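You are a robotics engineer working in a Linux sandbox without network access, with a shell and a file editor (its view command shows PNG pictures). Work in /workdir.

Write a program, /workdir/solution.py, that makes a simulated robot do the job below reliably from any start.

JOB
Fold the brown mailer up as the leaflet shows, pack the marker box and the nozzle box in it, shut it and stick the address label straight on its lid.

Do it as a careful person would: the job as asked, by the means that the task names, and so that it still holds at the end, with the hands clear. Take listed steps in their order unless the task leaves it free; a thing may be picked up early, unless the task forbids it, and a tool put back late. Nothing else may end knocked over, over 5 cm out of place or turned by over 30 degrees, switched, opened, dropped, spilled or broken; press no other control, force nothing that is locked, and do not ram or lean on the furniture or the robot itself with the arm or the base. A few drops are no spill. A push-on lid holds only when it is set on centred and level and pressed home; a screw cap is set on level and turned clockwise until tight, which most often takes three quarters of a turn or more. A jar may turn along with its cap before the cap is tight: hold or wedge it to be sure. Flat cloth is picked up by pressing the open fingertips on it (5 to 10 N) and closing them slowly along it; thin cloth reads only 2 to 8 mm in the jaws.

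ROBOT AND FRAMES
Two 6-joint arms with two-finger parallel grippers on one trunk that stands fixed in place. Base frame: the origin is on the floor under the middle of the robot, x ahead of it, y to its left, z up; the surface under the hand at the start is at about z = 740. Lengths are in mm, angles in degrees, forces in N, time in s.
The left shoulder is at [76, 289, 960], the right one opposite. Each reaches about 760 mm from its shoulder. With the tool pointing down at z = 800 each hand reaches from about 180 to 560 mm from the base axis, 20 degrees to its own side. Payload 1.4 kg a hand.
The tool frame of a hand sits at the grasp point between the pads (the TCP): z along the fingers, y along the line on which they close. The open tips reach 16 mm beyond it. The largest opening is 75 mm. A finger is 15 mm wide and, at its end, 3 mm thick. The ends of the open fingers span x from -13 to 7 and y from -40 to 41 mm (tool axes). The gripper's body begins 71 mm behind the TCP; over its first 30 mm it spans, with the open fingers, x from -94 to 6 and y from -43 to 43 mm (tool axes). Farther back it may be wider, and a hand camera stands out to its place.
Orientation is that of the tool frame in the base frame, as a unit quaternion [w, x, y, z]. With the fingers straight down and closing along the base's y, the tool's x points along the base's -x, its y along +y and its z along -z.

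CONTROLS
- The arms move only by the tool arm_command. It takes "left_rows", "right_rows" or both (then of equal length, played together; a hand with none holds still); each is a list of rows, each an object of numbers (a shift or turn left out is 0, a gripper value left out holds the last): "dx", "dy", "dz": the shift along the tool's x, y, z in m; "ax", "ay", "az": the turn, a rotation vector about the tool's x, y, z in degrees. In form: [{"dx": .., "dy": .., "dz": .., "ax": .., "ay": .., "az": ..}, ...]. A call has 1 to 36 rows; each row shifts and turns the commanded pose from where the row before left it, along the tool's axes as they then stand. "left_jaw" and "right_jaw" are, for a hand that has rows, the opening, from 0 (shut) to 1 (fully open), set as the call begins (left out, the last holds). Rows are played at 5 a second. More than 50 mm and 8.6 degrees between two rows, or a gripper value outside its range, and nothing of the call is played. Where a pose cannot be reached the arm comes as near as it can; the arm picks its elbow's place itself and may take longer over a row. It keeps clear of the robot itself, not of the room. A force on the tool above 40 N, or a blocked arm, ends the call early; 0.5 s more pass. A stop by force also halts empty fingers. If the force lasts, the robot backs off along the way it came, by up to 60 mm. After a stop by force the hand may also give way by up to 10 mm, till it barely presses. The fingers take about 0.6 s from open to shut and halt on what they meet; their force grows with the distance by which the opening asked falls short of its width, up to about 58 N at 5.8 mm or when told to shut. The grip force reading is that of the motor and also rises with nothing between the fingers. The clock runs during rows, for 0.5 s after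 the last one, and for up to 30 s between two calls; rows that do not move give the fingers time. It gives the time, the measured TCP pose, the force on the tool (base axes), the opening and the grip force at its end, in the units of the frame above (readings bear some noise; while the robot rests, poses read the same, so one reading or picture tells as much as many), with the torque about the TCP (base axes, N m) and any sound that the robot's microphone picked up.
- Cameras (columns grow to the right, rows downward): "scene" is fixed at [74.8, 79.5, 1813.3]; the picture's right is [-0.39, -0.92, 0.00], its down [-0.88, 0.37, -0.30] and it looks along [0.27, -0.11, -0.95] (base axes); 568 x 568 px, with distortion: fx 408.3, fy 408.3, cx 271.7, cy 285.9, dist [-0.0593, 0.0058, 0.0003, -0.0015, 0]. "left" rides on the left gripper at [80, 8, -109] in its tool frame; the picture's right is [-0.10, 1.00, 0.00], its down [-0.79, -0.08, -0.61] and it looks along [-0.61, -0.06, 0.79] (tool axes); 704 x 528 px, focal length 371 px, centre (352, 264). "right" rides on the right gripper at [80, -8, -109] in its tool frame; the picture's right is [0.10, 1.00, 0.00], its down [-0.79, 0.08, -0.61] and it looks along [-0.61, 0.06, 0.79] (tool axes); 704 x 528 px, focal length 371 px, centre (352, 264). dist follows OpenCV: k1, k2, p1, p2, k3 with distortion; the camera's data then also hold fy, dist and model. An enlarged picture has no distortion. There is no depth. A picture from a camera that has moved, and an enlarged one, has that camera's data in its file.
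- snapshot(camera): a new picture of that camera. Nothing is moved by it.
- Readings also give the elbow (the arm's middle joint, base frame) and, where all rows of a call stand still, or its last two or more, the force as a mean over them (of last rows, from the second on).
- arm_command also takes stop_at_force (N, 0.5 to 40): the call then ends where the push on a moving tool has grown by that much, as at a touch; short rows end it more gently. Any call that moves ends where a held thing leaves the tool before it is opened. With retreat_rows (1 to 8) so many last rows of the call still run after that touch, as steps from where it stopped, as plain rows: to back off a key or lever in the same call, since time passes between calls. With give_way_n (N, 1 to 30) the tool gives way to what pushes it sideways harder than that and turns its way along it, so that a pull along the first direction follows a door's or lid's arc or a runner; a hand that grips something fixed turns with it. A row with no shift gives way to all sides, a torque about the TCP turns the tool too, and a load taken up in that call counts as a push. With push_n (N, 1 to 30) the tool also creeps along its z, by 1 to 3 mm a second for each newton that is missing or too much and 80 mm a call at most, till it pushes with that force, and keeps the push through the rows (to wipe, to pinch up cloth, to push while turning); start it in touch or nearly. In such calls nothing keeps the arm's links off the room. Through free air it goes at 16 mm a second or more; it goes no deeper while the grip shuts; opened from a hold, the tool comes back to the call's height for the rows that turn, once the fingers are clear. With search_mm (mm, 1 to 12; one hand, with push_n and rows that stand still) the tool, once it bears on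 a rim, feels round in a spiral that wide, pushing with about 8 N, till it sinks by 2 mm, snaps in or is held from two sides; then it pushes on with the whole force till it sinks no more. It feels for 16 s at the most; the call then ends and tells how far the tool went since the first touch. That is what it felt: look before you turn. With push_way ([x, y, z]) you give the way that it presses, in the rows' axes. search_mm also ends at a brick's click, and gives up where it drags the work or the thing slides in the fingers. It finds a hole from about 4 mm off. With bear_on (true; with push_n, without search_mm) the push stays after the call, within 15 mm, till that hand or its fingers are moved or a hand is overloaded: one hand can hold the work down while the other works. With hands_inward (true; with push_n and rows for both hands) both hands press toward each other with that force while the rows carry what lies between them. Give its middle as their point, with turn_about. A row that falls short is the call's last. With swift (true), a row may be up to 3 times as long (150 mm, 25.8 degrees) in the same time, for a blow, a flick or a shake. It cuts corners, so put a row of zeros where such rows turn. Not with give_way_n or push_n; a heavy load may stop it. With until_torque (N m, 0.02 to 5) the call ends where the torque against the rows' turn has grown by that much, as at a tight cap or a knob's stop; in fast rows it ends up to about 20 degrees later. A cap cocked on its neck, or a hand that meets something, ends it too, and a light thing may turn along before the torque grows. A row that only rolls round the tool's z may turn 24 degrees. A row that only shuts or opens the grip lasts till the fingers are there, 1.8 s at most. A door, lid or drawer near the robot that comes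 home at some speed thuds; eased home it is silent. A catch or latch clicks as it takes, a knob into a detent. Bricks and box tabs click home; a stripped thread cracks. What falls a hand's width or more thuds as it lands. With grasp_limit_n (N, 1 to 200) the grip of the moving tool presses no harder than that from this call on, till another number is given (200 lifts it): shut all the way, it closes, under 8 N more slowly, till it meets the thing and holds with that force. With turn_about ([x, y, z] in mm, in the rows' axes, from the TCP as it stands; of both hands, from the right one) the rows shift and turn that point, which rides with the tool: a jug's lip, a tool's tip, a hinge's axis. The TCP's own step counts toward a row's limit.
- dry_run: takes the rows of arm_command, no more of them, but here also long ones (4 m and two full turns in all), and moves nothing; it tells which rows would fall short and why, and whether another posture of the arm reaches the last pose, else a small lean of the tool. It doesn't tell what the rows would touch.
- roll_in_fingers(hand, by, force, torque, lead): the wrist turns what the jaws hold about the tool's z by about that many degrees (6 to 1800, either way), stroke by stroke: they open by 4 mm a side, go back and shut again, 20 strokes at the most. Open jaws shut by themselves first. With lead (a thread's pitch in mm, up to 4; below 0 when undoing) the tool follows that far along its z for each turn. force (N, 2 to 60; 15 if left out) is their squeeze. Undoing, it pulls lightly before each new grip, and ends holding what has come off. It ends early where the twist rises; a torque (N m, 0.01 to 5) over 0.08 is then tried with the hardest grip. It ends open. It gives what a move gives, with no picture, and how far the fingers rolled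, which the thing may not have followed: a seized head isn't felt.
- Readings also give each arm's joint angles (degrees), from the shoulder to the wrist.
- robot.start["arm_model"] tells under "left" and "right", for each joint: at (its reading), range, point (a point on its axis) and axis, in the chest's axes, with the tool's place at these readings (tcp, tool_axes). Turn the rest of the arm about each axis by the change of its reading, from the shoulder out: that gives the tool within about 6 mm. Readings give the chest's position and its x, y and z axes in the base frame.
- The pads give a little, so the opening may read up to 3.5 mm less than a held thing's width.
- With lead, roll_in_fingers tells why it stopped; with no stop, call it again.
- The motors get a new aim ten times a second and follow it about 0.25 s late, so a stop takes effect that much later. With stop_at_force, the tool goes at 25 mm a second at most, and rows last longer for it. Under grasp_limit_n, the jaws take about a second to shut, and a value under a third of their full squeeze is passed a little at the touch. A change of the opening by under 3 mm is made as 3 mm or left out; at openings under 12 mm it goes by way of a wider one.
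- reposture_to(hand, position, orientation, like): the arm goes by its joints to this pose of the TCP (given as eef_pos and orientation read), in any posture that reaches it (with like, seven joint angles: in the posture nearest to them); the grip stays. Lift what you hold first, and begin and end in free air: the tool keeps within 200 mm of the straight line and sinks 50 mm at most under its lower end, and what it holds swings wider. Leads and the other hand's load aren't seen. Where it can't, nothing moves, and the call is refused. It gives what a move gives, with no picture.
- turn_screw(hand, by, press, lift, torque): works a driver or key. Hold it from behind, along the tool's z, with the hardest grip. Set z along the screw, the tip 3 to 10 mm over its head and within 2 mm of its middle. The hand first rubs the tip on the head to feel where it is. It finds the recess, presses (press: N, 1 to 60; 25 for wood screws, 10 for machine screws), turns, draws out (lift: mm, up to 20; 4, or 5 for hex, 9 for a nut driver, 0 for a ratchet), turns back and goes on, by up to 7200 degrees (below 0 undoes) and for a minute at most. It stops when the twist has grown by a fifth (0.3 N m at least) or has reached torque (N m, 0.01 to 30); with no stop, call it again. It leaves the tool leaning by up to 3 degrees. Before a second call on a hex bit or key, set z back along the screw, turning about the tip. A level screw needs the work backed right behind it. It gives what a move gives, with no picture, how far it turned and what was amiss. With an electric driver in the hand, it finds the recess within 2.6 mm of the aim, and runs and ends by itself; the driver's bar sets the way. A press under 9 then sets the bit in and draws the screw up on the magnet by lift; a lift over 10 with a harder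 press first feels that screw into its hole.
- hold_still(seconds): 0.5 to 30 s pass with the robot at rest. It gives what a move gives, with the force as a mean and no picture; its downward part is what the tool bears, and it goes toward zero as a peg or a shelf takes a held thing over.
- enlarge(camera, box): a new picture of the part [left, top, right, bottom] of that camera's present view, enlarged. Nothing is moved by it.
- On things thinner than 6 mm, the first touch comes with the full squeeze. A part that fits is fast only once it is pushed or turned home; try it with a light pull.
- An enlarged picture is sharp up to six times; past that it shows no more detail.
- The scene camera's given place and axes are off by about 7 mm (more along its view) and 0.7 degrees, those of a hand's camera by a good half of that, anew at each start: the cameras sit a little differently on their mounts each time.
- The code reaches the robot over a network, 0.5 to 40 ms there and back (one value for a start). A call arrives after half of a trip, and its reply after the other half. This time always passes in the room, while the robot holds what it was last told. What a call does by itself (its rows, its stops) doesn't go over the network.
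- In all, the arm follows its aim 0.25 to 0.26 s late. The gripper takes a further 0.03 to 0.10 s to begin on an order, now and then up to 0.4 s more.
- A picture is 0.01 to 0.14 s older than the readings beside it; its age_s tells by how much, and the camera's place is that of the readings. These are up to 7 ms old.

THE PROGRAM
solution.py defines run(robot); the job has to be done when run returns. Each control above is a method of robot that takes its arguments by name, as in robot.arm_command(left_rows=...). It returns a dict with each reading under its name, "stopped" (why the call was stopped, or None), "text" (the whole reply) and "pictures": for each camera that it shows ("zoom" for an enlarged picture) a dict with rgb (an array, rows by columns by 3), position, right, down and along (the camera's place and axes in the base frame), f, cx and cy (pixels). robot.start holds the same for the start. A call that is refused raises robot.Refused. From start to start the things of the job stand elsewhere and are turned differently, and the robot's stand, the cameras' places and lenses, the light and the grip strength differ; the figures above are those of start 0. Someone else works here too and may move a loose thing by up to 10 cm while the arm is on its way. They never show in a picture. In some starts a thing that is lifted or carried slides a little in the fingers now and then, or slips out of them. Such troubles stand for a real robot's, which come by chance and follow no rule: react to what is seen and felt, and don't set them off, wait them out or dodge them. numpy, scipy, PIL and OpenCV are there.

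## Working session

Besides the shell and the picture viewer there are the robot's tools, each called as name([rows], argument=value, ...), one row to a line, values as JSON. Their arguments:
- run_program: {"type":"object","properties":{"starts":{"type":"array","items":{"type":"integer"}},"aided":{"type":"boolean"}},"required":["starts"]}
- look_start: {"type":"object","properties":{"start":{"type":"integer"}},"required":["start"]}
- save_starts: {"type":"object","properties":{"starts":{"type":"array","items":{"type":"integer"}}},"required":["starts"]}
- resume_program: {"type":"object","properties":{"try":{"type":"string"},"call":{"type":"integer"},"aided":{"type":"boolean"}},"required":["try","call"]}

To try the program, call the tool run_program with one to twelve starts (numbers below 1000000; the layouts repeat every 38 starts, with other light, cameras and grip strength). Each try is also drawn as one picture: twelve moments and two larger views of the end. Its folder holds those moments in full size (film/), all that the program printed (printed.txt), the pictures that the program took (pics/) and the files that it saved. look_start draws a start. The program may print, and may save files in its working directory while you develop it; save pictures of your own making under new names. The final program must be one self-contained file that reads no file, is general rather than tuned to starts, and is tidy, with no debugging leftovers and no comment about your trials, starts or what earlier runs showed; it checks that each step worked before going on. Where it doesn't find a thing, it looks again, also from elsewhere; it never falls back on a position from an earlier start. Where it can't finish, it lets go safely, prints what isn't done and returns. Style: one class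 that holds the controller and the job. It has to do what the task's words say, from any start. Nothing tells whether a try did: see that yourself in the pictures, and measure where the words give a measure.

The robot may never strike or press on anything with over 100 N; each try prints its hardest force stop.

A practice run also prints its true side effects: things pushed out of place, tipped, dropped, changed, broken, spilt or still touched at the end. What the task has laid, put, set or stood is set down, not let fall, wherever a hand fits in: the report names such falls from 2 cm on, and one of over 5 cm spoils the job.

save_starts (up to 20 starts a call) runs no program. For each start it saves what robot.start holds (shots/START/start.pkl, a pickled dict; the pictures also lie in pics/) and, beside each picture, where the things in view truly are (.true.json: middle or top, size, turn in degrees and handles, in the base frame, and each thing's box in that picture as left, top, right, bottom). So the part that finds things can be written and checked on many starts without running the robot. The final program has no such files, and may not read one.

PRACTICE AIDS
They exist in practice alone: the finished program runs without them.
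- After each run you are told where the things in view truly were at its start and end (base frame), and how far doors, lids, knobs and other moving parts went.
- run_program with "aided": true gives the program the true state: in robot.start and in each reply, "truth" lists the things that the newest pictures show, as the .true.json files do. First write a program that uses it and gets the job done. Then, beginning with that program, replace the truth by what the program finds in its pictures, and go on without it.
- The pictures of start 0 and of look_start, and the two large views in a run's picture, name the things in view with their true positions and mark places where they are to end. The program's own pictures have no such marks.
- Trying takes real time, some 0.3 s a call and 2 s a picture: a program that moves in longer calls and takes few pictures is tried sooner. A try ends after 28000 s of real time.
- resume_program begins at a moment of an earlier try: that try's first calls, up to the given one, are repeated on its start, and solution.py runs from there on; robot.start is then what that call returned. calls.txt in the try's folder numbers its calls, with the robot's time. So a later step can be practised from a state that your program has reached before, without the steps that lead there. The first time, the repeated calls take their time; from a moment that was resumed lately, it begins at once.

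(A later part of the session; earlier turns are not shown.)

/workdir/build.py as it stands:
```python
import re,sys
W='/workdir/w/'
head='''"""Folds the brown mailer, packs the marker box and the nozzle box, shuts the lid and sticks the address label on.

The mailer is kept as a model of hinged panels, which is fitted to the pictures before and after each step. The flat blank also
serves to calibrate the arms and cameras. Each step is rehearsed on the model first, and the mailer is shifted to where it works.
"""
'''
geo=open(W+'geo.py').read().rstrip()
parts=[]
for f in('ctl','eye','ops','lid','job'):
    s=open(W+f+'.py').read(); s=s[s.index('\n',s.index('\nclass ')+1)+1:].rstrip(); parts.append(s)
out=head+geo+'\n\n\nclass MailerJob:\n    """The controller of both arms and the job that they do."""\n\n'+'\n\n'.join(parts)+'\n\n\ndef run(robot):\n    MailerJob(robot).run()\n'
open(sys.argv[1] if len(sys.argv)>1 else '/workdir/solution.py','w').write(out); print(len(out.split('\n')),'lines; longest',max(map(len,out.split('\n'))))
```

```bash
cd /workdir; cat w/ctl.py; cat w/dev.py
```

```text
from geo import *


class Ctl:
    def __init__(self, robot):
        self.robot, self.reading, self.heard = robot, robot.start, ''
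        self.dry = None                                          # in a rehearsal: what may be touched, and the least room so far
        chest = pose(self.reading['chest position'], np.array(self.reading['chest axes']).T)
        self.arm = {h: arm_of(self.reading['arm_model'][h], chest) for h in HANDS}
        self.offset = {h: np.zeros(6) for h in HANDS}            # what the joint readings lack
        self.stand = np.eye(4)                                   # how the trunk truly stands
        self.mount = {c: np.zeros(6) for c in (*HANDS, 'scene')}  # error in the pose of each camera
        self.jaw = {h: 75. for h in HANDS}
        self.aim, self.sent, self.goal, self.way, self.load = {}, {}, {}, {}, {}
        self.adrift = {h: False for h in HANDS}
        for h in HANDS:
            self.anchor(h)
        self.lens = {c: self.view(c, self.reading['pictures'][c]) for c in self.mount}
        self.where, self.angles = {}, {n: 0. for n in PANELS}
        self.share = 0.                                          # how much of the mailer's outline the last look has found
        self.locked, self.packed = (), ()
        self.shifted = self.pressed = self.labelled = self.dabbed = self.straight = False
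        self.peeled = None                                       # the grip in which the right hand holds the label
        self.table = 160, 1100                                   # its front and back edge
        self.random = np.random.default_rng(0)

    # ---- readings

    @property
    def M(self):
        return self.where['mailer']

    def call(self, name, **arguments):
        try:
            reply = getattr(self.robot, name)(**arguments)
        except self.robot.Refused as refusal:
            raise RuntimeError(f'the robot refused: {refusal}') from None
        if 'left_eef_pos' in reply:
            self.reading = reply
            self.heard += ' '.join(re.findall(r'heard: (.*)', reply['text']))
        return reply

    def expect(self, fact, trouble):
        if not (fact or self.dry):
            raise RuntimeError(trouble)

    def read(self, h):
        w, *v = self.reading[h + '_orientation']
        return pose(self.reading[h + '_eef_pos'], Rotation.from_quat([*v, w]).as_matrix()) @ TIP

    def joints(self, h):
        if self.dry:
            return self.goal[h]
        return ik(self.arm[h], self.read(h), np.delete(self.reading[h + '_joint angles'], 2), -5)[0] - PLAY * self.way[h]

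    def tool(self, h, q=None):
        """Where the fingertips truly are at these joint readings (the present ones if left out)."""
        return self.stand @ fk(self.arm[h], (self.joints(h) if q is None else q) + self.offset[h])

    def meant(self, h):
        """The pose that the hand was last sent to, in the mailer's frame."""
        return inv(self.M) @ self.tool(h, self.goal[h])

    def at(self, h):
        return inv(self.M) @ self.tool(h)

    def lag(self, h):
        return (self.meant(h) - self.at(h))[:3, 3]

    def anchor(self, h):
        self.aim[h], self.way[h], self.load[h] = self.read(h), np.zeros(6), FREE
        self.goal[h] = self.sent[h] = self.joints(h)

    # ---- planning

    def solve(self, h, G, q=None):
        """Joint readings that put the fingertips at G, or None."""
        for seed in (self.goal[h], HOME) if q is None else (q,):
            q, short = ik(self.arm[h], inv(self.stand) @ G, seed + self.offset[h])
            if short < 3:
                return q - self.offset[h]
        return None

    def spheres(self, h, q, jaw):
        centres, radii = bulk(self.arm[h], q + self.offset[h], jaw)
        return put(self.stand, centres), radii

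    def parts(self, *names):
        return [part for name in names if name in self.where for part in bodies(name, self.where[name], self.angles)]

    def apart(self, h, centres, radii, postures):
        """Free room between spheres of an arm and the rest of the robot, its other arm being as `postures` say."""
        g = OTHER[h]
        others, sizes = self.spheres(g, postures[g], self.jaw[g])
        room = (np.linalg.norm(centres[..., None, :] - others, axis=-1) - sizes - radii[:, None]).min((-1, -2))
        return np.minimum(room + 10 * (postures is self.sent), box_gap(centres, radii, PLATFORM))

    def clearance(self, h, q, jaw, touching=()):
        """Free room round the arm in each posture; `touching` names what it may come close to, or its 'fingers'."""
        centres, radii = self.spheres(h, q, jaw)
        if 'fingers' in touching:
            centres, radii = np.delete(centres, FINGERS, -2), np.delete(radii, FINGERS)
        room = self.apart(h, centres, radii, self.goal)
        if 'table' not in touching:
            room = np.minimum(room, (centres[..., 2] - radii).min(-1) - TABLE)
        for box in self.obstacles(touching):
            room = np.minimum(room, box_gap(centres, radii, box))
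        return room

    def obstacles(self, but):
        return [(F @ body.centre, body.half) for F, body in self.parts(*(name for name in self.where if name not in but))]

    def rehearse(self, M, action, *arguments):
        """The least room that the arms would have for an action with the mailer at M; nothing moves."""
        ghost = copy.copy(self)
        for name in ('where', 'angles', 'goal', 'sent', 'way', 'load', 'jaw'):
            setattr(ghost, name, dict(getattr(self, name)))
        ghost.where['mailer'], ghost.dry = M, SimpleNamespace(touching=('table', 'mailer'), room=99)
        try:
            getattr(ghost, action)(*arguments)
        except RuntimeError:
            return -99
        return ghost.dry.room

    def allow(self, *names):
        """Tells a rehearsal which things the hands may come close to from now on."""
        if self.dry:
            self.dry.touching = 'table', *names

    def route(self, h, end, jaw):
        """Postures from the present one to `end` that keep clear of everything known."""
        start = self.goal[h]
        need = min(20, *(self.clearance(h, np.array([start, end]), jaw) - 2))
        t = np.linspace(0, 1, 31)
        bumps = np.sin(np.pi * t[:, None] * [1, 2, 3])
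        line = start + t[:, None] * (end - start)
        wanted = np.minimum(20, need + 150 * np.minimum(t, 1 - t))
        if (self.clearance(h, line, jaw) > wanted - 1).all():
            return line
        low, high = self.arm[h].range.T + np.array([[3], [-3]]) - self.offset[h]
        best = np.zeros((3, 6))
        for attempt in range(40):
            tries = best + self.random.normal(size=(24, 3, 6)) * np.array([[12], [7], [4]]) * self.random.random((24, 1, 1))
            tries[0] = best
            paths = np.clip(line + bumps @ tries, np.minimum(low, line), np.maximum(high, line))
            lack = np.maximum(wanted - self.clearance(h, paths, jaw), 0)
            pick = np.argmin(lack.sum(1) + lack.max(1) + .02 * np.abs(tries).sum((1, 2)))
            best = tries[pick]
            if lack[pick].max() < (1 if attempt < 25 else 8):
                return paths[pick]
        raise RuntimeError(f'no clear way for the {h} hand')

    # ---- moving

    def place(self, p, R, force=O, moment=O):
        """A waypoint given in the mailer's frame: fingertip pose, and the force and moment to exert there."""
        return self.M @ pose(p, R), np.r_[self.M[:3, :3] @ force, self.M[:3, :3] @ moment]

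    def rows(self, h, poses):
        """Rows that take the hand's aim through the poses; for each row the pose that it heads for; the aims before and after each."""
        rows, heads, aims = [], [], [self.aim[h]]
        for k, B in enumerate(poses):
            A = self.aim[h]
            far, turn = gap(A @ inv(TIP), B @ inv(TIP))
            n = int(max(far / 44, turn / 8)) + 1
            if len(rows) + n > 36:
                break
            for i in range(1, n + 1):
                G = between(A, B, i / n)
                D = TIP @ inv(self.aim[h]) @ G @ inv(TIP)
                rows.append(dict(zip(('dx', 'dy', 'dz', 'ax', 'ay', 'az'), map(float, [*D[:3, 3] / 1000, *rotvec(D[:3, :3])]))))
                heads.append(k)
                aims.append(G)
                self.aim[h] = G
        return rows, heads, aims

    def play(self, h, postures, **options):
        """Sends the hand through the postures. A flap that parts from the fingers, or a row that falls a little short, only interrupts it."""
        if self.dry:
            self.sent[h] = postures[-1]
            return
        poses, g = list(fk(self.arm[h], np.array(postures))), OTHER[h]
        for _ in range(12):
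            rows, heads, aims = self.rows(h, poses)
            reply = self.call('arm_command', **{h + '_rows': rows, h + '_jaw': self.jaw[h] / 75}, **options)
            stopped, short = reply['stopped'] or '', re.search(r'out of reach.*?row (\d+).*?short by (\d+)', reply['text'])
            if 'left the tool' in stopped:
                held = self.aim[g]
                for hand in HANDS:
                    self.aim[hand], self.adrift[hand] = self.read(hand), True
                self.call('arm_command', **{g + '_rows': self.rows(g, [held])[0]})
                row = re.search(r'row (\d+)', stopped)
                poses = poses[heads[min(int(row[1]), len(heads)) - 1] if row else 0:]
            elif stopped or 'out of reach' in reply['text'] and not (short and int(short[2]) < 14):
                break
            elif short:
                row = min(int(short[1]), len(heads))
                share = int(short[2]) / max(gap(*(aim @ inv(TIP) for aim in aims[row - 1:row + 1]))[0], int(short[2]), 1)
                self.aim[h], self.adrift[h], poses = between(aims[row], aims[row - 1], share), True, poses[heads[row - 1] + 1:]
            else:
                poses = poses[heads[-1] + 1:]
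            if not poses:
                self.sent[h] = postures[-1]
                return
        for hand in HANDS if stopped else (h,):
            self.anchor(hand)
            self.adrift[hand] = True
        raise RuntimeError(f"the {h} arm was stopped: {stopped or 'out of reach'}")

    def follow(self, h, path, firm=False, **options):
        """Plays (posture, load) pairs, leading each joint by what the load and its friction hold back.
        If `firm`, the lead against friction keeps its direction, so that a hand that presses on something goes on pressing."""
        arm, postures = self.arm[h], []
        gives, strain = map(np.array, zip(*(yielding(arm, q, load) for q, load in [(self.goal[h], self.load[h]), *path])))
        last, *leads = np.array([self.goal[h], *(q for q, _ in path)]) + gives / np.maximum(strain, 1)[:, None]
        for lead in leads:
            self.way[h] = np.clip(self.way[h] + (lead - last) / .1 * (not firm), -1, 1)
            postures.append(lead + DEAD * self.way[h])
            last = lead
        self.goal[h], self.load[h] = path[-1]
        if self.dry:
            apart = self.apart(h, *self.spheres(h, np.array(postures), self.jaw[h]), self.sent).min()
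            self.dry.room = min(self.dry.room, apart, 3 * apart, 100 * (1.2 - strain.max()),
                                self.clearance(h, np.array([q for q, _ in path]), self.jaw[h], self.dry.touching).min())
        self.play(h, postures, **options)

    def move(self, h, waypoints, step=20, turn=6, **options):
        """Straight lines through the waypoints, at most `step` mm and `turn` degrees a row."""
        q, load, path = self.goal[h], self.load[h], []
        A = self.tool(h, q)
        for B, wanted in waypoints:
            far, angle = gap(A, B)
            change = np.linalg.norm((wanted - load) * [1, 1, 1, .01, .01, .01])
            n = int(max(far / step, angle / turn, change / step * 5) - .01) + 1
            for i in range(1, n + 1):
                q = self.solve(h, between(A, B, i / n), q)
                if q is None:
                    raise RuntimeError(f'the {h} hand cannot reach {B[:3, 3].round()}')
                path.append((q, load + (wanted - load) * i / n))
            A, load = B, wanted
        self.follow(h, path, **options)

    def travel(self, h, waypoint, jaw=None):
        """Goes to a pose through free air, round whatever is in the way."""
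        end = self.solve(h, waypoint[0])
        if end is None:
            raise RuntimeError(f'the {h} hand cannot reach {waypoint[0][:3, 3].round()}')
        jaw = self.jaw[h] if jaw is None else jaw
        path = np.array([end, end]) if self.dry else self.route(h, end, max(jaw, self.jaw[h]))
        run = np.r_[0, np.cumsum(np.abs(np.diff(path, axis=0) * [1.5, 1.3, 1.3, 1, 1, .8]).max(1))] + np.linspace(0, 1e-6, len(path))
        marks = np.linspace(0, run[-1], int(run[-1] / 6) + 2)[1:]
        self.jaw[h] = jaw
        self.follow(h, [(q, FREE) for q in np.array([np.interp(marks, run, joint) for joint in path.T]).T])
        if self.adrift[h] and not self.dry:
            self.realign(h)

    def realign(self, h):
        """After a stop the robot's aim is not quite known: names it outright."""
        G = self.aim[h] @ inv(TIP)
        self.call('reposture_to', hand=h, position=G[:3, 3].tolist(), orientation=np.roll(Rotation.from_matrix(G[:3, :3]).as_quat(), 1).tolist())
        self.adrift[h] = False

    def grip(self, h, jaw, limit=200):
        self.jaw[h] = jaw
        self.play(h, [self.sent[h]] * 4, grasp_limit_n=limit)
        return self.reading[h + '_width']

    def settle(self, h, within=1.):
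        """Nudges the joints past their friction till the fingertips are where they were sent."""
        for _ in range(4):
            q = self.joints(h)
            if gap(self.tool(h, q), self.tool(h, self.goal[h]))[0] < within:
                return
            error = self.goal[h] - q
            moving = np.abs(error) > .04
            taut = (self.sent[h] - q) * np.sign(error) > .7 * DEAD
            self.way[h] = np.where(moving, np.sign(error), self.way[h])
            self.play(h, [np.where(moving, np.where(taut, self.sent[h] + error, self.goal[h] + .8 * DEAD * np.sign(error)), self.sent[h])])

    def wait(self, seconds):
        if not self.dry:
            self.call('hold_still', seconds=seconds)

    def lift(self, h, by=40, way=Z):
        """Takes the load off, then draws the hand away."""
        G = self.meant(h)
        self.move(h, [self.place(G[:3, 3] + way * d, G[:3, :3]) for d in (2, by)])

    def park(self, h):
        """Takes the hand out of the way, farther where it would hide the mailer from the scene camera."""
        g, eye = SIDE[h], self.lens['scene'].C[:3, 3]
        x, y = self.M[:2, 3] if 'mailer' in self.where else (400, 0)
        rays = unit(np.array([(x + a, y + b, TABLE + 30) for a in range(-100, 201, 50) for b in range(-150, 151, 50)]) - eye)
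        options = []
        for cost, p, camera in ((0, [290, -g * 400, 930], [-1, -g * .7, 0]), (.1, [120, -g * 520, 960], [-1, g * .3, 0])):
            G = pose(p, tilt(unit(camera)))
            centres, radii = self.spheres(h, self.solve(h, G, HOME), 75)
            hidden = (np.linalg.norm(np.cross((centres - eye)[:, None], rays), axis=-1) < 1.2 * radii[:, None]).any(0)
            options.append((cost + hidden.mean(), G))
        G = min(options, key=lambda option: option[0])[1]
        if gap(G, self.tool(h, self.goal[h]))[0] > 30:
            self.travel(h, (G, FREE))
        if self.jaw[h] < 75 and not (self.peeled and h == 'right'):
            self.grip(h, 75)
import os, pickle, sys, time, traceback
from geo import *
np.set_printoptions(precision=1,suppress=True,linewidth=170)
def short(n): return ''.join(w[0] for w in n.split()) if 'wing' not in n and n!='lid' else n.replace('left ','l').replace('right ','r')
class Dev:
    share=1; peeled=None; dabbed=straight=shifted=pressed=False; n=0; truth={}; T0=None; tries=2; limit=1500; verbose=False; until=None
    def log(s,*a):
        if not s.dry:
            with open('log.txt','a') as f: print(*a,file=f)
    def call(s,name,**k):
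        try: r=super().call(name,**k)
        except Exception as e: s.n+=1; s.log('  REFUSED',s.n,name,str(e)[:200]); raise
        s.n+=1
        extra=[l for l in r.get('text','').split('\n') if not l.startswith(('time','left_','right_','chest','left joints','right joints','stops so far'))]
        if extra and name in('arm_command','hold_still','reposture_to'): s.log('  >>',s.n,' | '.join(extra)[:200])
        if name in('snapshot','enlarge'): s.truth={**s.truth,**{t['name'].replace('brown mailer ','').replace('lid wing','wing'):t for t in r.get('truth',[])}}
        return r
    def true(s,name='brown mailer',dy=0):
        t=s.truth.get(name)
        if t is None or s.T0 is None: return None
        return s.T0@flat(*t['centre'][:2],t['yaw']+dy,t['centre'][2])
    def err(s,M,name='brown mailer',dy=0):
        T=s.true(name,dy)
        if T is None: return '?'
        E=inv(T)@M; return '(%.0f,%.0f,%.1f)'%(*E[:2,3],(yaw_of(E)+90)%180-90)+(' tilt %d'%s.truth[name]['tilt'] if s.truth[name]['tilt'] else '')
    def views(s,name,*a,**k):
        s.V=super().views(name,*a,**k); return s.V
    def fit(s,*a,**k):
        f=super().fit(*a,**k); s.fits=getattr(s,'fits',[])[-3:]+['%.2f/%d'%(f.share,f.met)]; return f
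    def keep(s,tag,name=None):
        os.makedirs('ov',exist_ok=True)
        if s.V: cv2.imwrite(f'ov/{s.n}.jpg',np.hstack([overlay(s,v,name,size=400,tag=f'{s.n} {tag} {v.camera}') for v in s.V])[...,::-1])
        V=[SimpleNamespace(**{**vars(v),'rgb':cv2.imencode('.jpg',v.rgb,[1,95])[1],'hidden':cv2.imencode('.png',v.hidden)[1]}) for v in s.V]
        pickle.dump(dict(V=V,truth=s.truth,T0=s.T0,before=s.before,where=s.where,angles=s.angles,tag=tag),open(f'ov/{s.n}.pkl','wb'))
    def look(s,*hinges):
        if s.dry: return 0
        s.truth={}; s.fits=[]; s.before=(dict(s.where),dict(s.angles),hinges); t=time.process_time(); d=super().look(*hinges); tag=sys._getframe(1).f_code.co_name
        if tag=='verify': tag=sys._getframe(2).f_code.co_name
        if tag=='inspect': tag='step'
        A=' '.join('%s %d/%d'%(short(n),s.angles[n],t['now']) for n,t in s.truth.items() if n in s.angles and 'now' in t and (n in hinges or abs(t['now']-s.angles[n])>5))
        A+=''.join(' %s %d/?'%(short(n),s.angles[n]) for n in hinges if n not in s.truth)
        s.log('  look',s.n,tag,''.join(v.camera[0] for v in s.V),'moved %.0f'%d,'M(%d,%d,%d)'%(*s.M[:2,3],yaw_of(s.M)),'err',s.err(s.M),*s.fits,A,'%.1fs'%(time.process_time()-t)); s.keep(tag,'mailer'); return d
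    def locate(s,name,cameras):
        if s.dry: return
        s.truth={}; s.fits=[]; s.before=(dict(s.where),dict(s.angles),())
        try: super().locate(name,cameras)
        finally:
            s.log('  locate',s.n,name,''.join(v.camera[0] for v in s.V),'moved %.0f %.0f'%gap(s.before[0][name],s.where[name]),'err',s.err(s.where[name],*(('address label',0) if name=='label' else (name,90))),*s.fits); s.keep('locate',name)
    def grip(s,h,*a,**k):
        w=super().grip(h,*a,**k)
        if a[0]==0 or s.spy: s.log('  grip',s.n,h[0],a[0],'->',w,s.peek(h) if sys._getframe(1).f_code.co_name in s.spy else '')
        return w
    spy=()
    def peek(s,h):
        if s.dry: return ''
        s.truth={}; c=corners_of(s.parts('mailer')); v=s.shoot('scene',put(s.M,np.array([[x,y,z] for x in(-150,150) for y in(-80,120) for z in(0,100)])))
        os.makedirs('pk',exist_ok=True); cv2.imwrite(f'pk/{s.n}.jpg',v.rgb[...,::-1])
        A=' '.join('%s=%d'%(short(n),t['now']) for n,t in s.truth.items() if n in s.angles and 'now' in t and abs(t['now']-s.angles[n])>2.5)
        for d in HANDS:
            N=[f'{d} {n}' for n in('outer wall','wall top','inner wall')]
            if all(n in s.truth for n in N) and s.truth[N[2]]['now']>60:
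                a={n:s.truth[n]['now'] for n in N}; P=put(folded(np.eye(4),a)[N[2]],[SIDE[d]*230.7,0,MID]); A+=' [%.1f %.1f %.1f tab x%.1f z%.1f]'%(*a.values(),abs(P[0]),P[2])
        T=s.true(); 
        if T is None: return A
        E=inv(s.M)@T; return 'z%.1f | %s M(%.0f,%.0f,%.0f;%.1f,%d)'%(s.at(h)[2,3],A,*E[:2,3],E[2,3]-(inv(s.M)@s.T0@flat(400,0,0,741))[2,3],yaw_of(E),s.truth['brown mailer']['tilt'])
    def move(s,h,*a,**k):
        super().move(h,*a,**k)
        if s.verbose and not s.dry:
            f=sys._getframe(1); s.log('    ',s.n,f.f_code.co_name,f.f_lineno,h[0],'at',s.at(h)[:3,3],'lag',(s.meant(h)-s.at(h))[:3,3],'w',s.reading[h+'_width'],'lead %.1f'%np.abs(s.sent[h]-s.joints(h)).max(),s.peek(h) if f.f_code.co_name in s.spy else '')
    def travel(s,h,*a,**k):
        super().travel(h,*a,**k)
        if 'travel' in s.spy and not s.dry: s.log('    ',s.n,'travel',sys._getframe(1).f_code.co_name,h[0],s.peek(h))
    def calibrate(s):
        super().calibrate(); t=s.truth.get('brown mailer')
        if t: s.T0=s.M@inv(flat(*t['centre'][:2],t['yaw']))
        s.log('cal',s.n,'M',s.M[:2,3],round(yaw_of(s.M)),'table',np.array(s.table),'res',np.sort(np.linalg.norm(s.res[36:-8].reshape(-1,6),axis=1))[[-1,-2,-3,-10]],len(s.res[36:-8])//6,'tips',np.abs(s.res[-8:]).max().round(1))
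    def adjust(s,*a):
        s.res=super().adjust(*a); return s.res
    def discover(s,*names,**k):
        s.V=[]; s.before=(dict(s.where),dict(s.angles),())
        try: super().discover(*names,**k)
        finally:
            s.log('discover',s.n,*[f"{short(n)} {s.where[n][:2,3].round()} {yaw_of(s.where[n]):.0f} "+(s.err(s.where[n],*(('address label',0) if n=='label' else (n,90))) if n in('label',*BOXES) else '') for n in names if n in s.where]); s.keep('discover')
    def find(s,views,*a,**k):
        s.V=views; return super().find(views,*a,**k)
    def arrange(s,*a):
        t0=time.process_time(); w=super().arrange(*a)
        s.log('  way',*[('(%d,%d,%d)'%(*x[:2,3],round(yaw_of(x))) if isinstance(x,np.ndarray) and x.ndim==2 else x) for x in w],'%.0fs'%(time.process_time()-t0)); return w
    def withdraw(s):
        e=sys.exc_info()[1]; super().withdraw()
    def expect(s,fact,trouble):
        if not fact: s.log('  !!',s.n,trouble)
        super().expect(fact,trouble)
    def work(s):
        tries=[]; used=Counter()
        while step:=next(s.steps(),None):
            s.mark(step[0])
            if time.time()-s.began>s.limit or (s.until and s.until in step[0]): s.log('STOP'); return
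            way=s.step(step[0],step[1],sorted(step[2],key=lambda w:used[w]//2)); tries.append((step[0],way[0])); used.update([] if s.shifted else [way])
            if tries.count(tries[-1])>=s.tries+(tries[-1][1] in('carry','drag')) and (next(s.steps(),None) or [0])[0]==step[0]: s.mark('GAVE UP'); return
        s.mark('DONE' if s.straight else 'DONE but crooked'); s.log('  label',s.true('address label') is not None and (inv(s.true())@s.true('address label'))[:3,3], s.true('address label') is not None and round(yaw_of(inv(s.true())@s.true('address label')),1))
    def save(s):
        os.makedirs('st',exist_ok=True); pickle.dump({k:v for k,v in s.__dict__.items() if k not in('robot','V','reading')},open(f'st/{s.n}.pkl','wb'))
    def mark(s,tag): s.wait(.5); s.save(); s.log('==',s.n,tag,'t=%d real=%d cpu=%d'%(s.reading['time'],time.time()-s.began,time.process_time()))
    @classmethod
    def resume(c,robot,run,n):
        s=c.__new__(c); s.__dict__=pickle.load(open(f'/workdir/runs/{run}/st/{n}.pkl','rb')); s.robot=robot; s.reading=robot.start; s.began=time.time()
        for k in('tries','limit','verbose','until','spy'): s.__dict__.pop(k,None)
        return s
    @classmethod
    def main(c,robot,run=None,n=None):
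        import contextlib
        if run: s=c.resume(robot,run,n)
        else: s=c(robot); s.began=time.time()
        class Out:
            def write(o,t):
                if t.strip(): s.log('  PRINT',t.strip())
            def flush(o): pass
        with contextlib.redirect_stdout(Out()):
            try:
                if not run: s.prepare()
                s.work()
            except Exception: s.log(traceback.format_exc()[-900:])
def overlay(s,v,name=None,M=None,angles=None,size=None,tag=''):
    im=v.rgb.copy(); im[cv2.morphologyEx(v.hidden,cv2.MORPH_GRADIENT,np.ones((2,2),'u1'))>0]=(255,0,255)
    for nm in ([name] if name else s.where):
        if nm not in s.where: continue
        parts=bodies(nm,s.where[nm] if M is None else M,angles or s.angles); l,i,o=s.contour(v,parts)
        for u in project(v,rims_of(parts)[l,i])[0]: cv2.circle(im,(u*8).round().astype(int).tolist(),10,(0,255,0),-1,cv2.LINE_AA,3)
    if size: im=cv2.resize(im,(int(size*im.shape[1]/im.shape[0]),size),interpolation=cv2.INTER_AREA)
    cv2.putText(im,tag,(3,14),0,.5,(255,255,0),1); return im
def sheet(ims,cols,out='/tmp/m.png'):
    h=max(i.shape[0] for i in ims); w=max(i.shape[1] for i in ims); W=np.zeros((h*((len(ims)-1)//cols+1),w*cols,3),'u1')
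    for k,i in enumerate(ims): W[k//cols*h:k//cols*h+i.shape[0],k%cols*w:k%cols*w+i.shape[1]]=i
    cv2.imwrite(out,W[...,::-1])
def load(path):
    D=pickle.load(open(path,'rb'))
    for v in D['V']: v.rgb=cv2.imdecode(v.rgb,1); v.hidden=cv2.imdecode(v.hidden,0)
    return D
```

```bash
cd /workdir; cat w/ops.py; cat t/arr.py
```

```text
from eye import *


class Ops(Eye):
    # ---- handling the mailer

    def finger(self, p, R, toward, jaw, force=O):
        """A waypoint that puts the pad of the finger on the side `toward` at p."""
        back = -np.sign(R[:, 1] @ toward) * R[:, 1] * jaw / 2
        return self.place(p + back, R, force, np.cross(-back, force))

    def verify(self):
        """Looks again with the hands close to the mailer, and gives up the move if the mailer has gone."""
        self.expect(self.look() < 20 and self.share > .3, 'the mailer is not where it was')

    def hold(self, h, p, jaw=75, lean=35, force=15, turn=0, against=O):
        """Presses the mailer down at p with both fingertips."""
        p, best = np.array([*p, 0.])[:3], (-99, np.eye(3))
        for more, round_by in ((0, 0), (9, 0), (15, -20), (0, -30), (-14, 0), (0, 30), (-14, -40), (15, -55)):
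            out = heading((turn + round_by) * SIDE[h]) * SIDE[h]
            R = tilt(out, (-out, min(lean + more, 40)))
            low, high = (self.solve(h, self.M @ pose(P, R)) for P in (p, p + 35 * Z - 10 * out))
            room = -99 if low is None or high is None else min(
                self.clearance(h, low, jaw, ['fingers']), 60 * (1.1 - yielding(self.arm[h], low, np.r_[-force * Z, O])[1]))
            best = (room, R) if room > best[0] + 4 else best
            if best[0] > 6:
                break
        R = best[1]
        self.travel(h, self.place(p + 35 * Z, R), jaw)
        self.verify()
        self.move(h, [self.place(p + 12 * Z, R)])
        self.settle(h, 2)
        self.move(h, [self.place(p + 5 * Z, R), self.place(p + 4 * Z, R, against - force * Z)], 12)

    def bear(self, h, G, force=O, high=0):
        """Sends a hand that holds the mailer to G, raised by `high` or bearing on the mailer with a force."""
        self.move(h, [self.place(G[:3, 3] + high * Z, G[:3, :3], force)], 8)

    def take(self, h, name, camera, lean):
        """Pinches an upright flap from above; gives the place and the orientation of the grip."""
        panel, F = PANELS[name], folded(np.eye(4), self.angles)[name]
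        p = put(F, panel.hinge + (26 * panel.out + 86 * Y if 'ear' in name else 42 * panel.out + 45 * camera))
        across = np.eye(3) - np.outer(F[:3, 2], F[:3, 2])
        R = frame(across @ tilt(camera, (-camera, lean))[:, 2], across @ camera)
        self.travel(h, self.place(p - 55 * R[:, 2], R), 28)
        self.verify()
        self.move(h, [self.place(p, R)], 10)
        self.settle(h, 1.5)
        self.pinch(h, name, 30)
        return p, R

    def release(self, h):
        self.grip(h, 24)
        self.lift(h, 55, -self.meant(h)[:3, 2])

    def carry(self, M, h, *handle):
        """Moves the mailer to M by a flap."""
        p, R = self.take(h, *handle)
        self.move(h, [self.place(p + Z, R)])
        self.where['mailer'] = M
        self.move(h, [self.place(p + Z, R)], 12, 3)
        self.settle(h, 2)
        self.release(h)

    def drag(self, M, h, turn):
        """Shifts the mailer to M under two fingertips, in short pulls that let no force build up."""
        shut = self.angles['lid'] > 80
        self.hold(h, (0, 0, 63 * shut), 60, 12, 7, turn)
        G, pressed, friction = self.meant(h), self.at(h), 3.
        for _ in range(30):
            way = put(inv(self.M), M[:3, 3])
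            if np.linalg.norm(way) < 4:
                break
            self.where['mailer'] = self.M @ pose(way * min(1, 14 / np.linalg.norm(way)))
            self.bear(h, G, friction * unit(way) - 7 * Z)
            behind = (pressed - self.at(h))[:3, 3] * [1, 1, 0] * (not self.dry)
            self.where['mailer'], friction = self.M @ pose(-behind), np.clip(friction + .1 * behind @ unit(way), 1, 8)
        self.bear(h, G, -7 * Z)
        self.lift(h)

    def peel(self, h, holder, push=7.5, jaw=32):
        """Raises a flat back ear by the friction of one pad on its edge, far enough for it to stay off the table."""
        g, u, name, top = OTHER[h], SIDE[h] * X, f'{h} back ear', 44
        hinge = 89.9 * u + 82 * Y + .5 * Z

        def way(a, inward=0, up=0, out=0, high=0, leaning=None):
            R = tilt(-Y, (Y, 10), (-u, 8 + max(0, (leaning or a) - 14) * .55))
            G = self.finger(hinge + swung(u, a, 52.1 + out) + high * Z, R, u, jaw)[0]
            return G, self.place(O, R, swung(u, a, -inward, up))[1]

        self.travel(h, way(0, out=8, high=30), jaw)
        self.hold(g, *holder, against=u * push / 4)
        self.verify()
        self.move(h, [way(0, out=5, high=7)], 6)
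        self.settle(h)
        self.move(h, [way(0, 0, -2, 3), way(0, 0, -4, 3)], 4)
        self.move(h, [way(0, 5, -4), way(0, push, -4)], 4, firm=True)
        for angles in ((0, 1, 2, 4, 7, 10, 13), (15, 17, 19), (22, 25, 28), (33, 38, top)):
            self.move(h, [way(a, push * (1 - max(0, a - 24) / 60), push / 4 * min(1, (a + 1) / 14)) for a in angles], 4)
            self.expect(self.lag(h) @ swung(u, angles[-1], 1) < 18, f'the {h} hand slipped off the {name}')
        self.wait(4)
        self.move(h, [way(top * .7, 4, 1, leaning=top)] + [way(top * .45, out=out, high=high, leaning=top) for out, high in ((0, 0), (15, 0), (15, 35))], 8)
        self.angles[name] = 22.

    def prise(self, h, lean, slope):
        """Slips a finger under the flat front wall while the other hand lifts the blank by an ear, then bends the wall up."""
        g, u, top, force = OTHER[h], SIDE[h] * X, 66, 4.

        def way(a, up=0, off=O):
            R = tilt(u, (-u, 15), (Y, np.interp(a, (20, top), (slope, 24))))
            p = 34 * u - 56.4 * Y + swung(-Y, a, 64.8) + 19 * R[:, 2] + off
            return self.finger(p, R, -Y, self.jaw[h], swung(-Y, a, -.3 * up, up))

        if self.dry and slope < 40:
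            self.dry.room = -6                                   # the wall rests less surely on a steep finger: a last resort
        self.jaw[h] = 75
        self.travel(h, way(17, off=40 * Z - 26 * Y))
        p, R = self.take(g, f'{g} back ear', -Y, lean)
        self.move(h, [way(17, off=4 * Z - 26 * Y)], 10)
        self.move(g, [self.place(p + 50 * Z, rot(X * -3) @ R)], 8)
        self.move(h, [way(17)], 6)
        self.settle(h, 1.5)
        for high in (24, 16, 9, 3):
            if self.lag(g)[2] > -6:
                self.move(g, [self.place(p + high * Z, R)], 6)
        self.release(g)
        self.hold(g, -28 * u + 5 * Y, 36, 35, 16, 10)
        for a in np.linspace(24, top, 5):
            self.move(h, [way(a, force)], 5)
            force = np.clip(force + .15 * self.lag(h) @ swung(-Y, a, 0, 1), 1, 9)
        self.wait(5)
        self.move(h, [way(48, force / 2), way(30), way(30, off=-22 * Y), way(30, off=50 * Z - 22 * Y)], 8)
        self.angles['front wall'] = 33.

    def fold(self, h, name, along, length, camera, holder, side, force, top):
        """Pushes a raised flap over as far as it goes, so that it springs back to about upright."""
        u, rest = PANELS[name].out, np.clip(self.angles[name], 12, 70)
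        hinge = PANELS[name].hinge + along

        def way(a, inward=0, up=0, off=O):
            p = hinge + swung(u, a, length) + swung(u, max(a, 65), -13, -4)
            p[2] = max(p[2], 2.5 + 6 * np.sin(np.radians(side)))
            return self.place(p + off, tilt(camera, (-camera, side), (-u, np.interp(a, (30, 90), (20, 30)))), swung(u, a, -inward, up))

        self.travel(h, way(rest, off=14 * u + 30 * Z), 0)
        if holder:
            self.hold(OTHER[h], *holder)
        self.verify()
        self.move(h, [way(rest, off=12 * u)], 8)
        self.settle(h, 1.5)
        self.move(h, [way(rest), way(rest, 3 * (rest < 40))] +
                  [way(a, np.interp(a, (20, 60), (force, 0)), .8 * force) for a in np.arange(rest + 4, 60, 8)], 5)
        for a in np.linspace(72, top, 6):
            self.move(h, [way(a, 0, force)], 6)
            force = np.clip(force + .15 * self.lag(h) @ swung(u, a, 0, 1), 1, 12)
        self.wait(8)
        self.angles[name] = .62 * (top - 12) if self.lag(h) @ swung(u, top, 0, 1) < 7.5 else 62.
        self.move(h, [way(top - 75 * t, 0, force * (1 - t)) for t in (.2, .4, .6, .8, 1)] + [way(top - 75, off=8 * u + 40 * Z)], 10)

    def front_wall(self, h):
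        u = SIDE[h] * X
        self.fold(h, 'front wall', 68 * u, 64.8, u, (35 * Y - 15 * u, 16, 40, 16, 20), 25, 4.5, 145)

    def back_ear(self, h):
        name, holder = f'{h} back ear', (45 * Y, 75, 25, 15, 0)
        if self.angles[name] < 14:
            self.peel(h, holder)
            holder = None
        self.fold(h, name, 84 * Y, 52.1, -Y, holder, 12, 2.5, 153)

    def front_ear(self, side, h):
        """Pinches an ear of the upright front wall from above and twists it in."""
        g, name = SIDE[side], f'{side} front ear'
        rest = np.clip(self.angles[name], 0, 70)
        skew = max(0, 20 - rest)

        def way(ear, wall=86, high=0, skew=0):
            up = swung(-Y, wall, 1)
            p = np.array([g * 89.9, -56.4, MID]) + up * (38 + high) + rot(up * g * ear) @ X * g * 28
            return self.place(p, frame(-up, rot(up * g * (ear + skew)) @ X * -g))

        self.hold(OTHER[h], (-SIDE[h] * 165, 5), force=15)
        self.travel(h, way(rest, self.angles['front wall'], 50, skew), 32)
        self.verify()
        self.move(h, [way(rest, self.angles['front wall'], 0, skew)], 10)
        self.settle(h, 1.5)
        self.pinch(h, name, 25)
        self.move(h, [way(a) for a in np.linspace(rest + skew, 150, 14)], turn=5)
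        self.wait(8)
        self.move(h, [way(a) for a in (135, 120, 105, 90, 85)])
        self.grip(h, 25)
        self.move(h, [way(85, high=55)])
        self.angles[name] = 85.

    def pinch(self, h, name, limit=200, least=1.):
        self.expect(self.grip(h, 0, limit) > least, f'the {h} hand missed the {name}')

    def swing(self, h, keep=False):
        """Turns the back wall up by an ear, as far as the wrist goes. Unless it is kept, it is let spring back."""
        g, name, rest = SIDE[h], f'{h} back ear', np.clip(self.angles['back wall'], 0, 88)
        slant = 42 if keep else min(rest, 42)
        top = 48 + slant

        def way(b, press=0, high=0):
            F = folded(np.eye(4), {'back wall': b, name: self.angles[name]})[name]
            z, x = F[:3, :3] @ heading(slant * g) * -g, F[:3, :3] @ rot(Z * slant * g) @ -Y
            p = put(F, [g * (89.9 + 22), 56.4 + 26, MID]) - z * high
            return self.place(p, frame(z, x), -press * Z, X * press * (56.6 + p[1]))

        self.travel(h, way(rest, high=55), 26)
        self.verify()
        self.move(h, [way(rest)], 10)
        self.settle(h, 1.5)
        self.pinch(h, name)
        self.move(h, [way(b, min(3, .2 * (b - rest)) if rest < 5 else 2 * (b - rest) / (top - rest)) for b in np.linspace(rest, top, 10)[1:]], turn=3)
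        self.angles['back wall'] = top
        if not keep:
            self.wait(8)
            self.angles['back wall'] = end = max(rest, .65 * (top - 13))
            self.move(h, [way(b, 2 * (b - end) / (top - end)) for b in np.linspace(top, end, 5)[1:]], turn=4)
            self.grip(h, 26)
            self.move(h, [way(end, high=55)])

    def back_wall(self, h):
        """Creases the back wall, stroke by stroke, till it stays well up."""
        self.hold(OTHER[h], (-30 * SIDE[h], -10), 50, 30, 15)
        for _ in range(5):
            if self.angles['back wall'] < 39:
                self.swing(h)
                self.look('back wall')

    def side_wall(self, h):
        """Locks a side wall. The other hand holds the back wall up by its ear, or the mailer by the wall that is locked."""
        g = OTHER[h]
        if g in self.locked:
            self.travel(g, self.astride(g, 90), 34)
            self.verify()
            self.move(g, [self.astride(g, 45), self.astride(g, 22)], 10)
            self.settle(g, 2)
            self.pinch(g, f'{g} wall', least=4)
        else:
            self.swing(g, True)
        (self.gather if self.angles[f'{h} inner wall'] > 30 else self.heave)(h)
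        self.lock(h)

    def astride(self, h, z, press=0):
        """A waypoint with the fingers on both sides of a rolled wall, and the palm on its top when z is low."""
        R = tilt(-Y, (Y, 46))
        return self.place(90 * SIDE[h] * X + 28 * Y + z * Z, R, -press * Z, np.cross(R @ [6, 0, -87], -press * Z))

    def wall_finger(self, h, p, y, side, lean, force=O):
        """A waypoint for the inner finger of the hand that rolls a side wall."""
        u = SIDE[h] * X
        return self.finger(p + y * Y, tilt(-Y, (Y, side), (-u, lean)), -u, self.jaw[h], force)

    def heave(self, h):
        """Slips a finger under a side wall while the other hand lifts the mailer, raises the wall and bends it over the ears."""
        g = OTHER[h]
        u, held = SIDE[h] * X, self.meant(g)
        hinge, raised = 93.2 * u + MID * Z, pose(held[:3, 3], rot(Y * -3 * SIDE[h] * (g in self.locked)) @ held[:3, :3])

        def rising(a, force=1.5, off=O):
            lean = np.interp(a, (10, 60), (32, 20))
            p = hinge + swung(u, a, 135) + swung(u, max(a, 85 - lean), -np.interp(a, (20, 90), (21, 28)), -4)
            return self.wall_finger(h, p + off, np.interp(a, (15, 60), (24, 6)), np.interp(a, (10, 70), (8, 38)), lean, swung(u, a, 0, force))

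        self.jaw[h] = 0
        self.travel(h, rising(10, 0, 24 * u + 35 * Z))
        self.bear(g, raised, high=38)
        self.move(h, [rising(10, 0, 18 * u)], 8)
        self.settle(h, 1.5)
        self.move(h, [rising(10, 0), rising(18, .5)], 6)
        self.bear(g, held)
        self.bear(g, held, -8 * Z)
        self.move(h, [rising(a) for a in np.linspace(24, 60, 6)], 8)
        for self.jaw[h] in (14, 32, 50):
            self.move(h, [rising(60)] * 2, 8)
        self.move(h, [rising(a) for a in (70, 80, 90)] +
                  [self.wall_finger(h, hinge + 65 * Z - 3 * u + swung(u, a, 42, -4), 6, 38, 20, swung(u, a, 0, 3)) for a in (105, 130, 155)], 8)

    def gather(self, h):
        """Pushes a side wall that has sprung back upright with the outer finger, and only then brings the inner one down."""
        g, u, rest = OTHER[h], SIDE[h] * X, np.clip(self.angles[f'{h} outer wall'], 40, 80)

        def way(a, push=0, off=O):
            R = tilt(-Y, (Y, 38), (-u, np.interp(a, (50, 90), (44, 36))))
            return self.finger(93.2 * u + 6 * Y + swung(u, a, 46, -2) + off, R, u, 75, swung(u, a, 0, push))

        self.bear(g, self.meant(g), -8 * Z)
        self.travel(h, way(rest, off=28 * u + 55 * Z), 75)
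        self.move(h, [way(rest, off=28 * u), way(rest)], 8)
        self.move(h, [way(a, 1.5) for a in np.linspace(rest, 90, 5)[1:]], 8)
        self.jaw[h] = 62
        self.move(h, [self.wall_finger(h, 43 * u + 80 * Z, 6, 38, 29, -1.5 * u)], 8)
        self.jaw[h] = 50

    def roll(self, h):
        """Tucks a side wall in behind the ears."""
        u, panels = SIDE[h] * X, [f'{h} {name}' for name in ('outer wall', 'wall top', 'inner wall')]
        self.angles.update(zip(panels, (51., 40., 63.)))
        self.move(h, [self.wall_finger(h, 48 * u + 70 * Z, 6, 38, 20, -3 * Z), self.wall_finger(h, 48 * u + 54 * Z, 10, 40, 10, -3 * Z)], 8)
        if self.lag(h)[2] > 11:
            self.angles.update(dict.fromkeys(panels, 0.))
            raise RuntimeError(f'the {h} wall has slipped off the finger')
        self.jaw[h] = 25
        self.move(h, [self.wall_finger(h, 72 * u + 50 * Z, 12, 42, 0, -2 * Z)], 4, grasp_limit_n=200)
        self.wait(3)
        self.move(h, [self.wall_finger(h, 74 * u + 26 * Z, 26, 46, 0, -Z)], 6)
        self.expect(self.lag(h)[2] > -20, f'the {h} wall does not go in behind the ears')

    def latch(self, h):
        """Holds the tabs of a rolled wall over their slots, between fingers that hardly squeeze, and presses them home with the palm."""
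        self.heard, press = '', 21
        for width in (10.3, 9.8, 10.7, 10, 9.4, 10.4, 11.1, 9.9, 10.6, 9.2) * 2:
            try:
                self.jaw[h] = 15
                self.move(h, [self.astride(h, 19)] * 2, 12)
                self.grip(h, width)
                self.move(h, [self.astride(h, 15, 3)] + [self.astride(h, 14, press)] * 4, 12)
            except RuntimeError:
                press -= 2
                if self.dry or press < 15:
                    raise
            if 'click' in self.heard or self.dry:
                return

    def lock(self, h):
        """Rolls a raised side wall in and latches it. If that fails, the hand opens wide, so as not to take the mailer along."""
        try:
            self.roll(h)
            self.latch(h)
            self.grip(h, 16)
            self.wait(3)
            self.expect('click' in self.heard, f'the {h} wall did not click home')
        except RuntimeError:
            if not self.dry:
                self.grip(h, 70)
                self.lift(h, 90)
            raise
        self.move(h, [self.astride(h, 22)], 12)
        self.locked += (h,)
        self.angles.update({f'{h} {name}': 90. for name in ('outer wall', 'wall top', 'inner wall', 'front ear', 'back ear')})
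        self.angles.update({'front wall': 90., 'back wall': 90.})
import sys,time; sys.path.insert(0,'/workdir/t')
from st import *
for a in sys.argv[1:]:
    s=st(*a.split('/')); s.pressed=False; name,h,ways=next(s.steps()); ways=list(ways); t=time.time()
    try: w=Job.arrange(s,ways)
    except RuntimeError as e: print(a,name,e); continue
    if w[0] in('carry','drag'):
        M=w[1]; pts=rims_of(bodies('mailer',np.eye(4),s.angles))[0,::2]; print(a,name,w[0],M[:2,3],round(yaw_of(M)),'room %.0f'%s.room(M,pts),'%.0fs'%(time.time()-t))
        for x in ways:
            y=why(s,M,*x)
            if y[0]>-25: print('   ',x,y)
    else: print(a,name,w,why(s,s.M,*w),'%.0fs'%(time.time()-t))
```

```bash
cd /workdir; export OPENBLAS_NUM_THREADS=1; python build.py /tmp/sol.py; python -m pyflakes /tmp/sol.py 2>&1 | head; wc -l /tmp/sol.py; cat t/leaf.py | head -30; cat t/plan.py; cat mkdev.py
```

```text
1739 lines; longest 179
python3.13: No module named pyflakes
1738 /tmp/sol.py
import sys,glob,json,os; sys.path.insert(0,'/workdir/w')
from stub import *
from job import *
import dev,geo,eye
from dev import load
np.set_printoptions(precision=3,suppress=True)
def true(run):
    for f in sorted(glob.glob(f'{run}/pics/*.true.json'))[:60]:
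        for t in json.load(open(f))['things']:
            if 'leaflet' in t['name']: return t
s=Job(Stub(0)); rows=[]
for run in sorted(glob.glob('/workdir/runs/08[13]_start*')+glob.glob('/workdir/runs/076_start*')):
    F=sorted(glob.glob(run+'/ov/*.pkl'),key=lambda f:int(os.path.basename(f)[:-4]))[:2]
    D=load(F[0]); v=D['V'][0]; W=D['where'].get('leaflet'); W2=load(F[-1])['where'].get('leaflet')
    r,g,b=cv2.GaussianBlur(v.rgb.astype('f4'),(0,0),.8).transpose(2,0,1); light=r+g+b+40
    M=W2 if W2 is not None else flat(610,330,-90)
    m=(silhouette(r.shape,bodies('leaflet',M)[:1],lambda P:project(v,P)[0])>0)&(v.hidden==0)&(light>np.percentile(light,80))
    t=true(run)
    f=lambda W: None if W is None else (*map(int,W[:2,3]),round(yaw_of(W)))
    print(run[14:],len(D['V']),'red %.3f yel %.3f min %d'%(np.median(((r-g)/light)[m]),np.median(((g-b)/light)[m]),np.median(np.minimum(np.minimum(r,g),b)[m])),'score %.2f'%s.search(D['V'],'leaflet',np.array((620,0)),np.array((240,620)),np.arange(-120,-59,6),None,6,False)[1],f(W),f(W2),t and (t['centre'],t['yaw']))
import sys,json; sys.path.insert(0,'/workdir/w')
from stub import *
from job import *
def truth(i):
    D={}
    for c in ('scene','left','right'):
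        for t in json.load(open(f'/workdir/shots/{i}/pics/000_{c}.true.json'))['things']: D[t['name']]=t
    return D
class J(Job):
    def look(s,*a): return 0
    def locate(s,*a): pass
    def inspect(s,*a): pass
    def settle(s,*a): pass
    def expect(s,f,t):
        if 'place' in t or 'way' in t: super().expect(f,t)
    def joints(s,h): return s.goal[h] if hasattr(s,'log') else super().joints(h)
    def play(s,h,p,**k): s.sent[h]=p[-1]; s.reading={**s.reading,h+'_width':max(s.jaw[h],2)}
    def call(s,*a,**k): pass
    def arrange(s,ways,*t):
        w=super().arrange(ways,*t); mv=w[0] in('carry','drag'); k=0 if mv else ways.index(w)
        s.log.append('[%s %s %d,%d,%d]'%(w[0][0]+w[2][0],''.join(x[0] for x in w[3].split())+str(w[5]) if w[0]=='carry' else w[3],*w[1][:2,3],round(yaw_of(w[1]))) if mv else ''.join(x[0] for x in w[0].split('_'))+(str(k) if k else '')+(str(w[3][1:]).replace(' ','') if w[0]=='pack' and any(w[3][2:]) else '')); return w
    def step(s,name,hinges,ways):
        import io,contextlib
        o=io.StringIO()
        with contextlib.redirect_stdout(o): a=super().step(name,hinges,ways)
        if o.getvalue(): raise RuntimeError(o.getvalue().strip())
        return a
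def setup(k):
    r=Stub(k); s=J(r); s.log=[]; T=truth(k); W=pickle.load(open(f'/tmp/ov{k}.pkl','rb'))[1]
    f=lambda n,dy,z: flat(*T[n]['centre'][:2],T[n]['yaw']+dy,z)
    s.where={'mailer':f('brown mailer',0,740)}; m=s.M[:2,3]
    s.where['leaflet']=W.get('leaflet',flat(m[0]+200,m[1]+370,-90))
    for n in BOXES: s.where[n]=f(n,90,758)
    s.where['board']=between(*(s.where[n] for n in BOXES),.5); s.where['board'][2,3]=744
    s.where['label']=s.where['feeder']=f('address label',0,815) if 'address label' in T else flat(380,-400,-90,815)
    s.table=(min(pickle.load(open('/workdir/t/edges.pkl','rb'))[k][0],m[0]-104),1100)
    for h in HANDS: s.park(h)
    return s
if __name__=='__main__':
  for k in map(int,sys.argv[1:]):
    t=time.time(); s=setup(k); o='(%d,%d,%d)'%(*s.M[:2,3],yaw_of(s.M))
    try: s.work()
    except RuntimeError as e: s.log.append(f'FAIL {e}')
    print(k,o,' '.join(s.log),'%.0fs'%(time.time()-t),flush=True)
import subprocess,sys
subprocess.run([sys.executable,'/workdir/build.py','/tmp/built.py'])
s=open('/tmp/built.py').read(); s=s[:s.index('\n\n\ndef run(robot)')]
d=open('/workdir/w/dev.py').read().replace('from geo import *\n','')
open('/workdir/solution.py','w').write(s+'\n\n'+d+'''
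cv2.setNumThreads(1)
class J(Dev,MailerJob): verbose=True; limit=4800; until=None; tries=3; spy=()
def run(robot):
    J.main(robot)
''')
```

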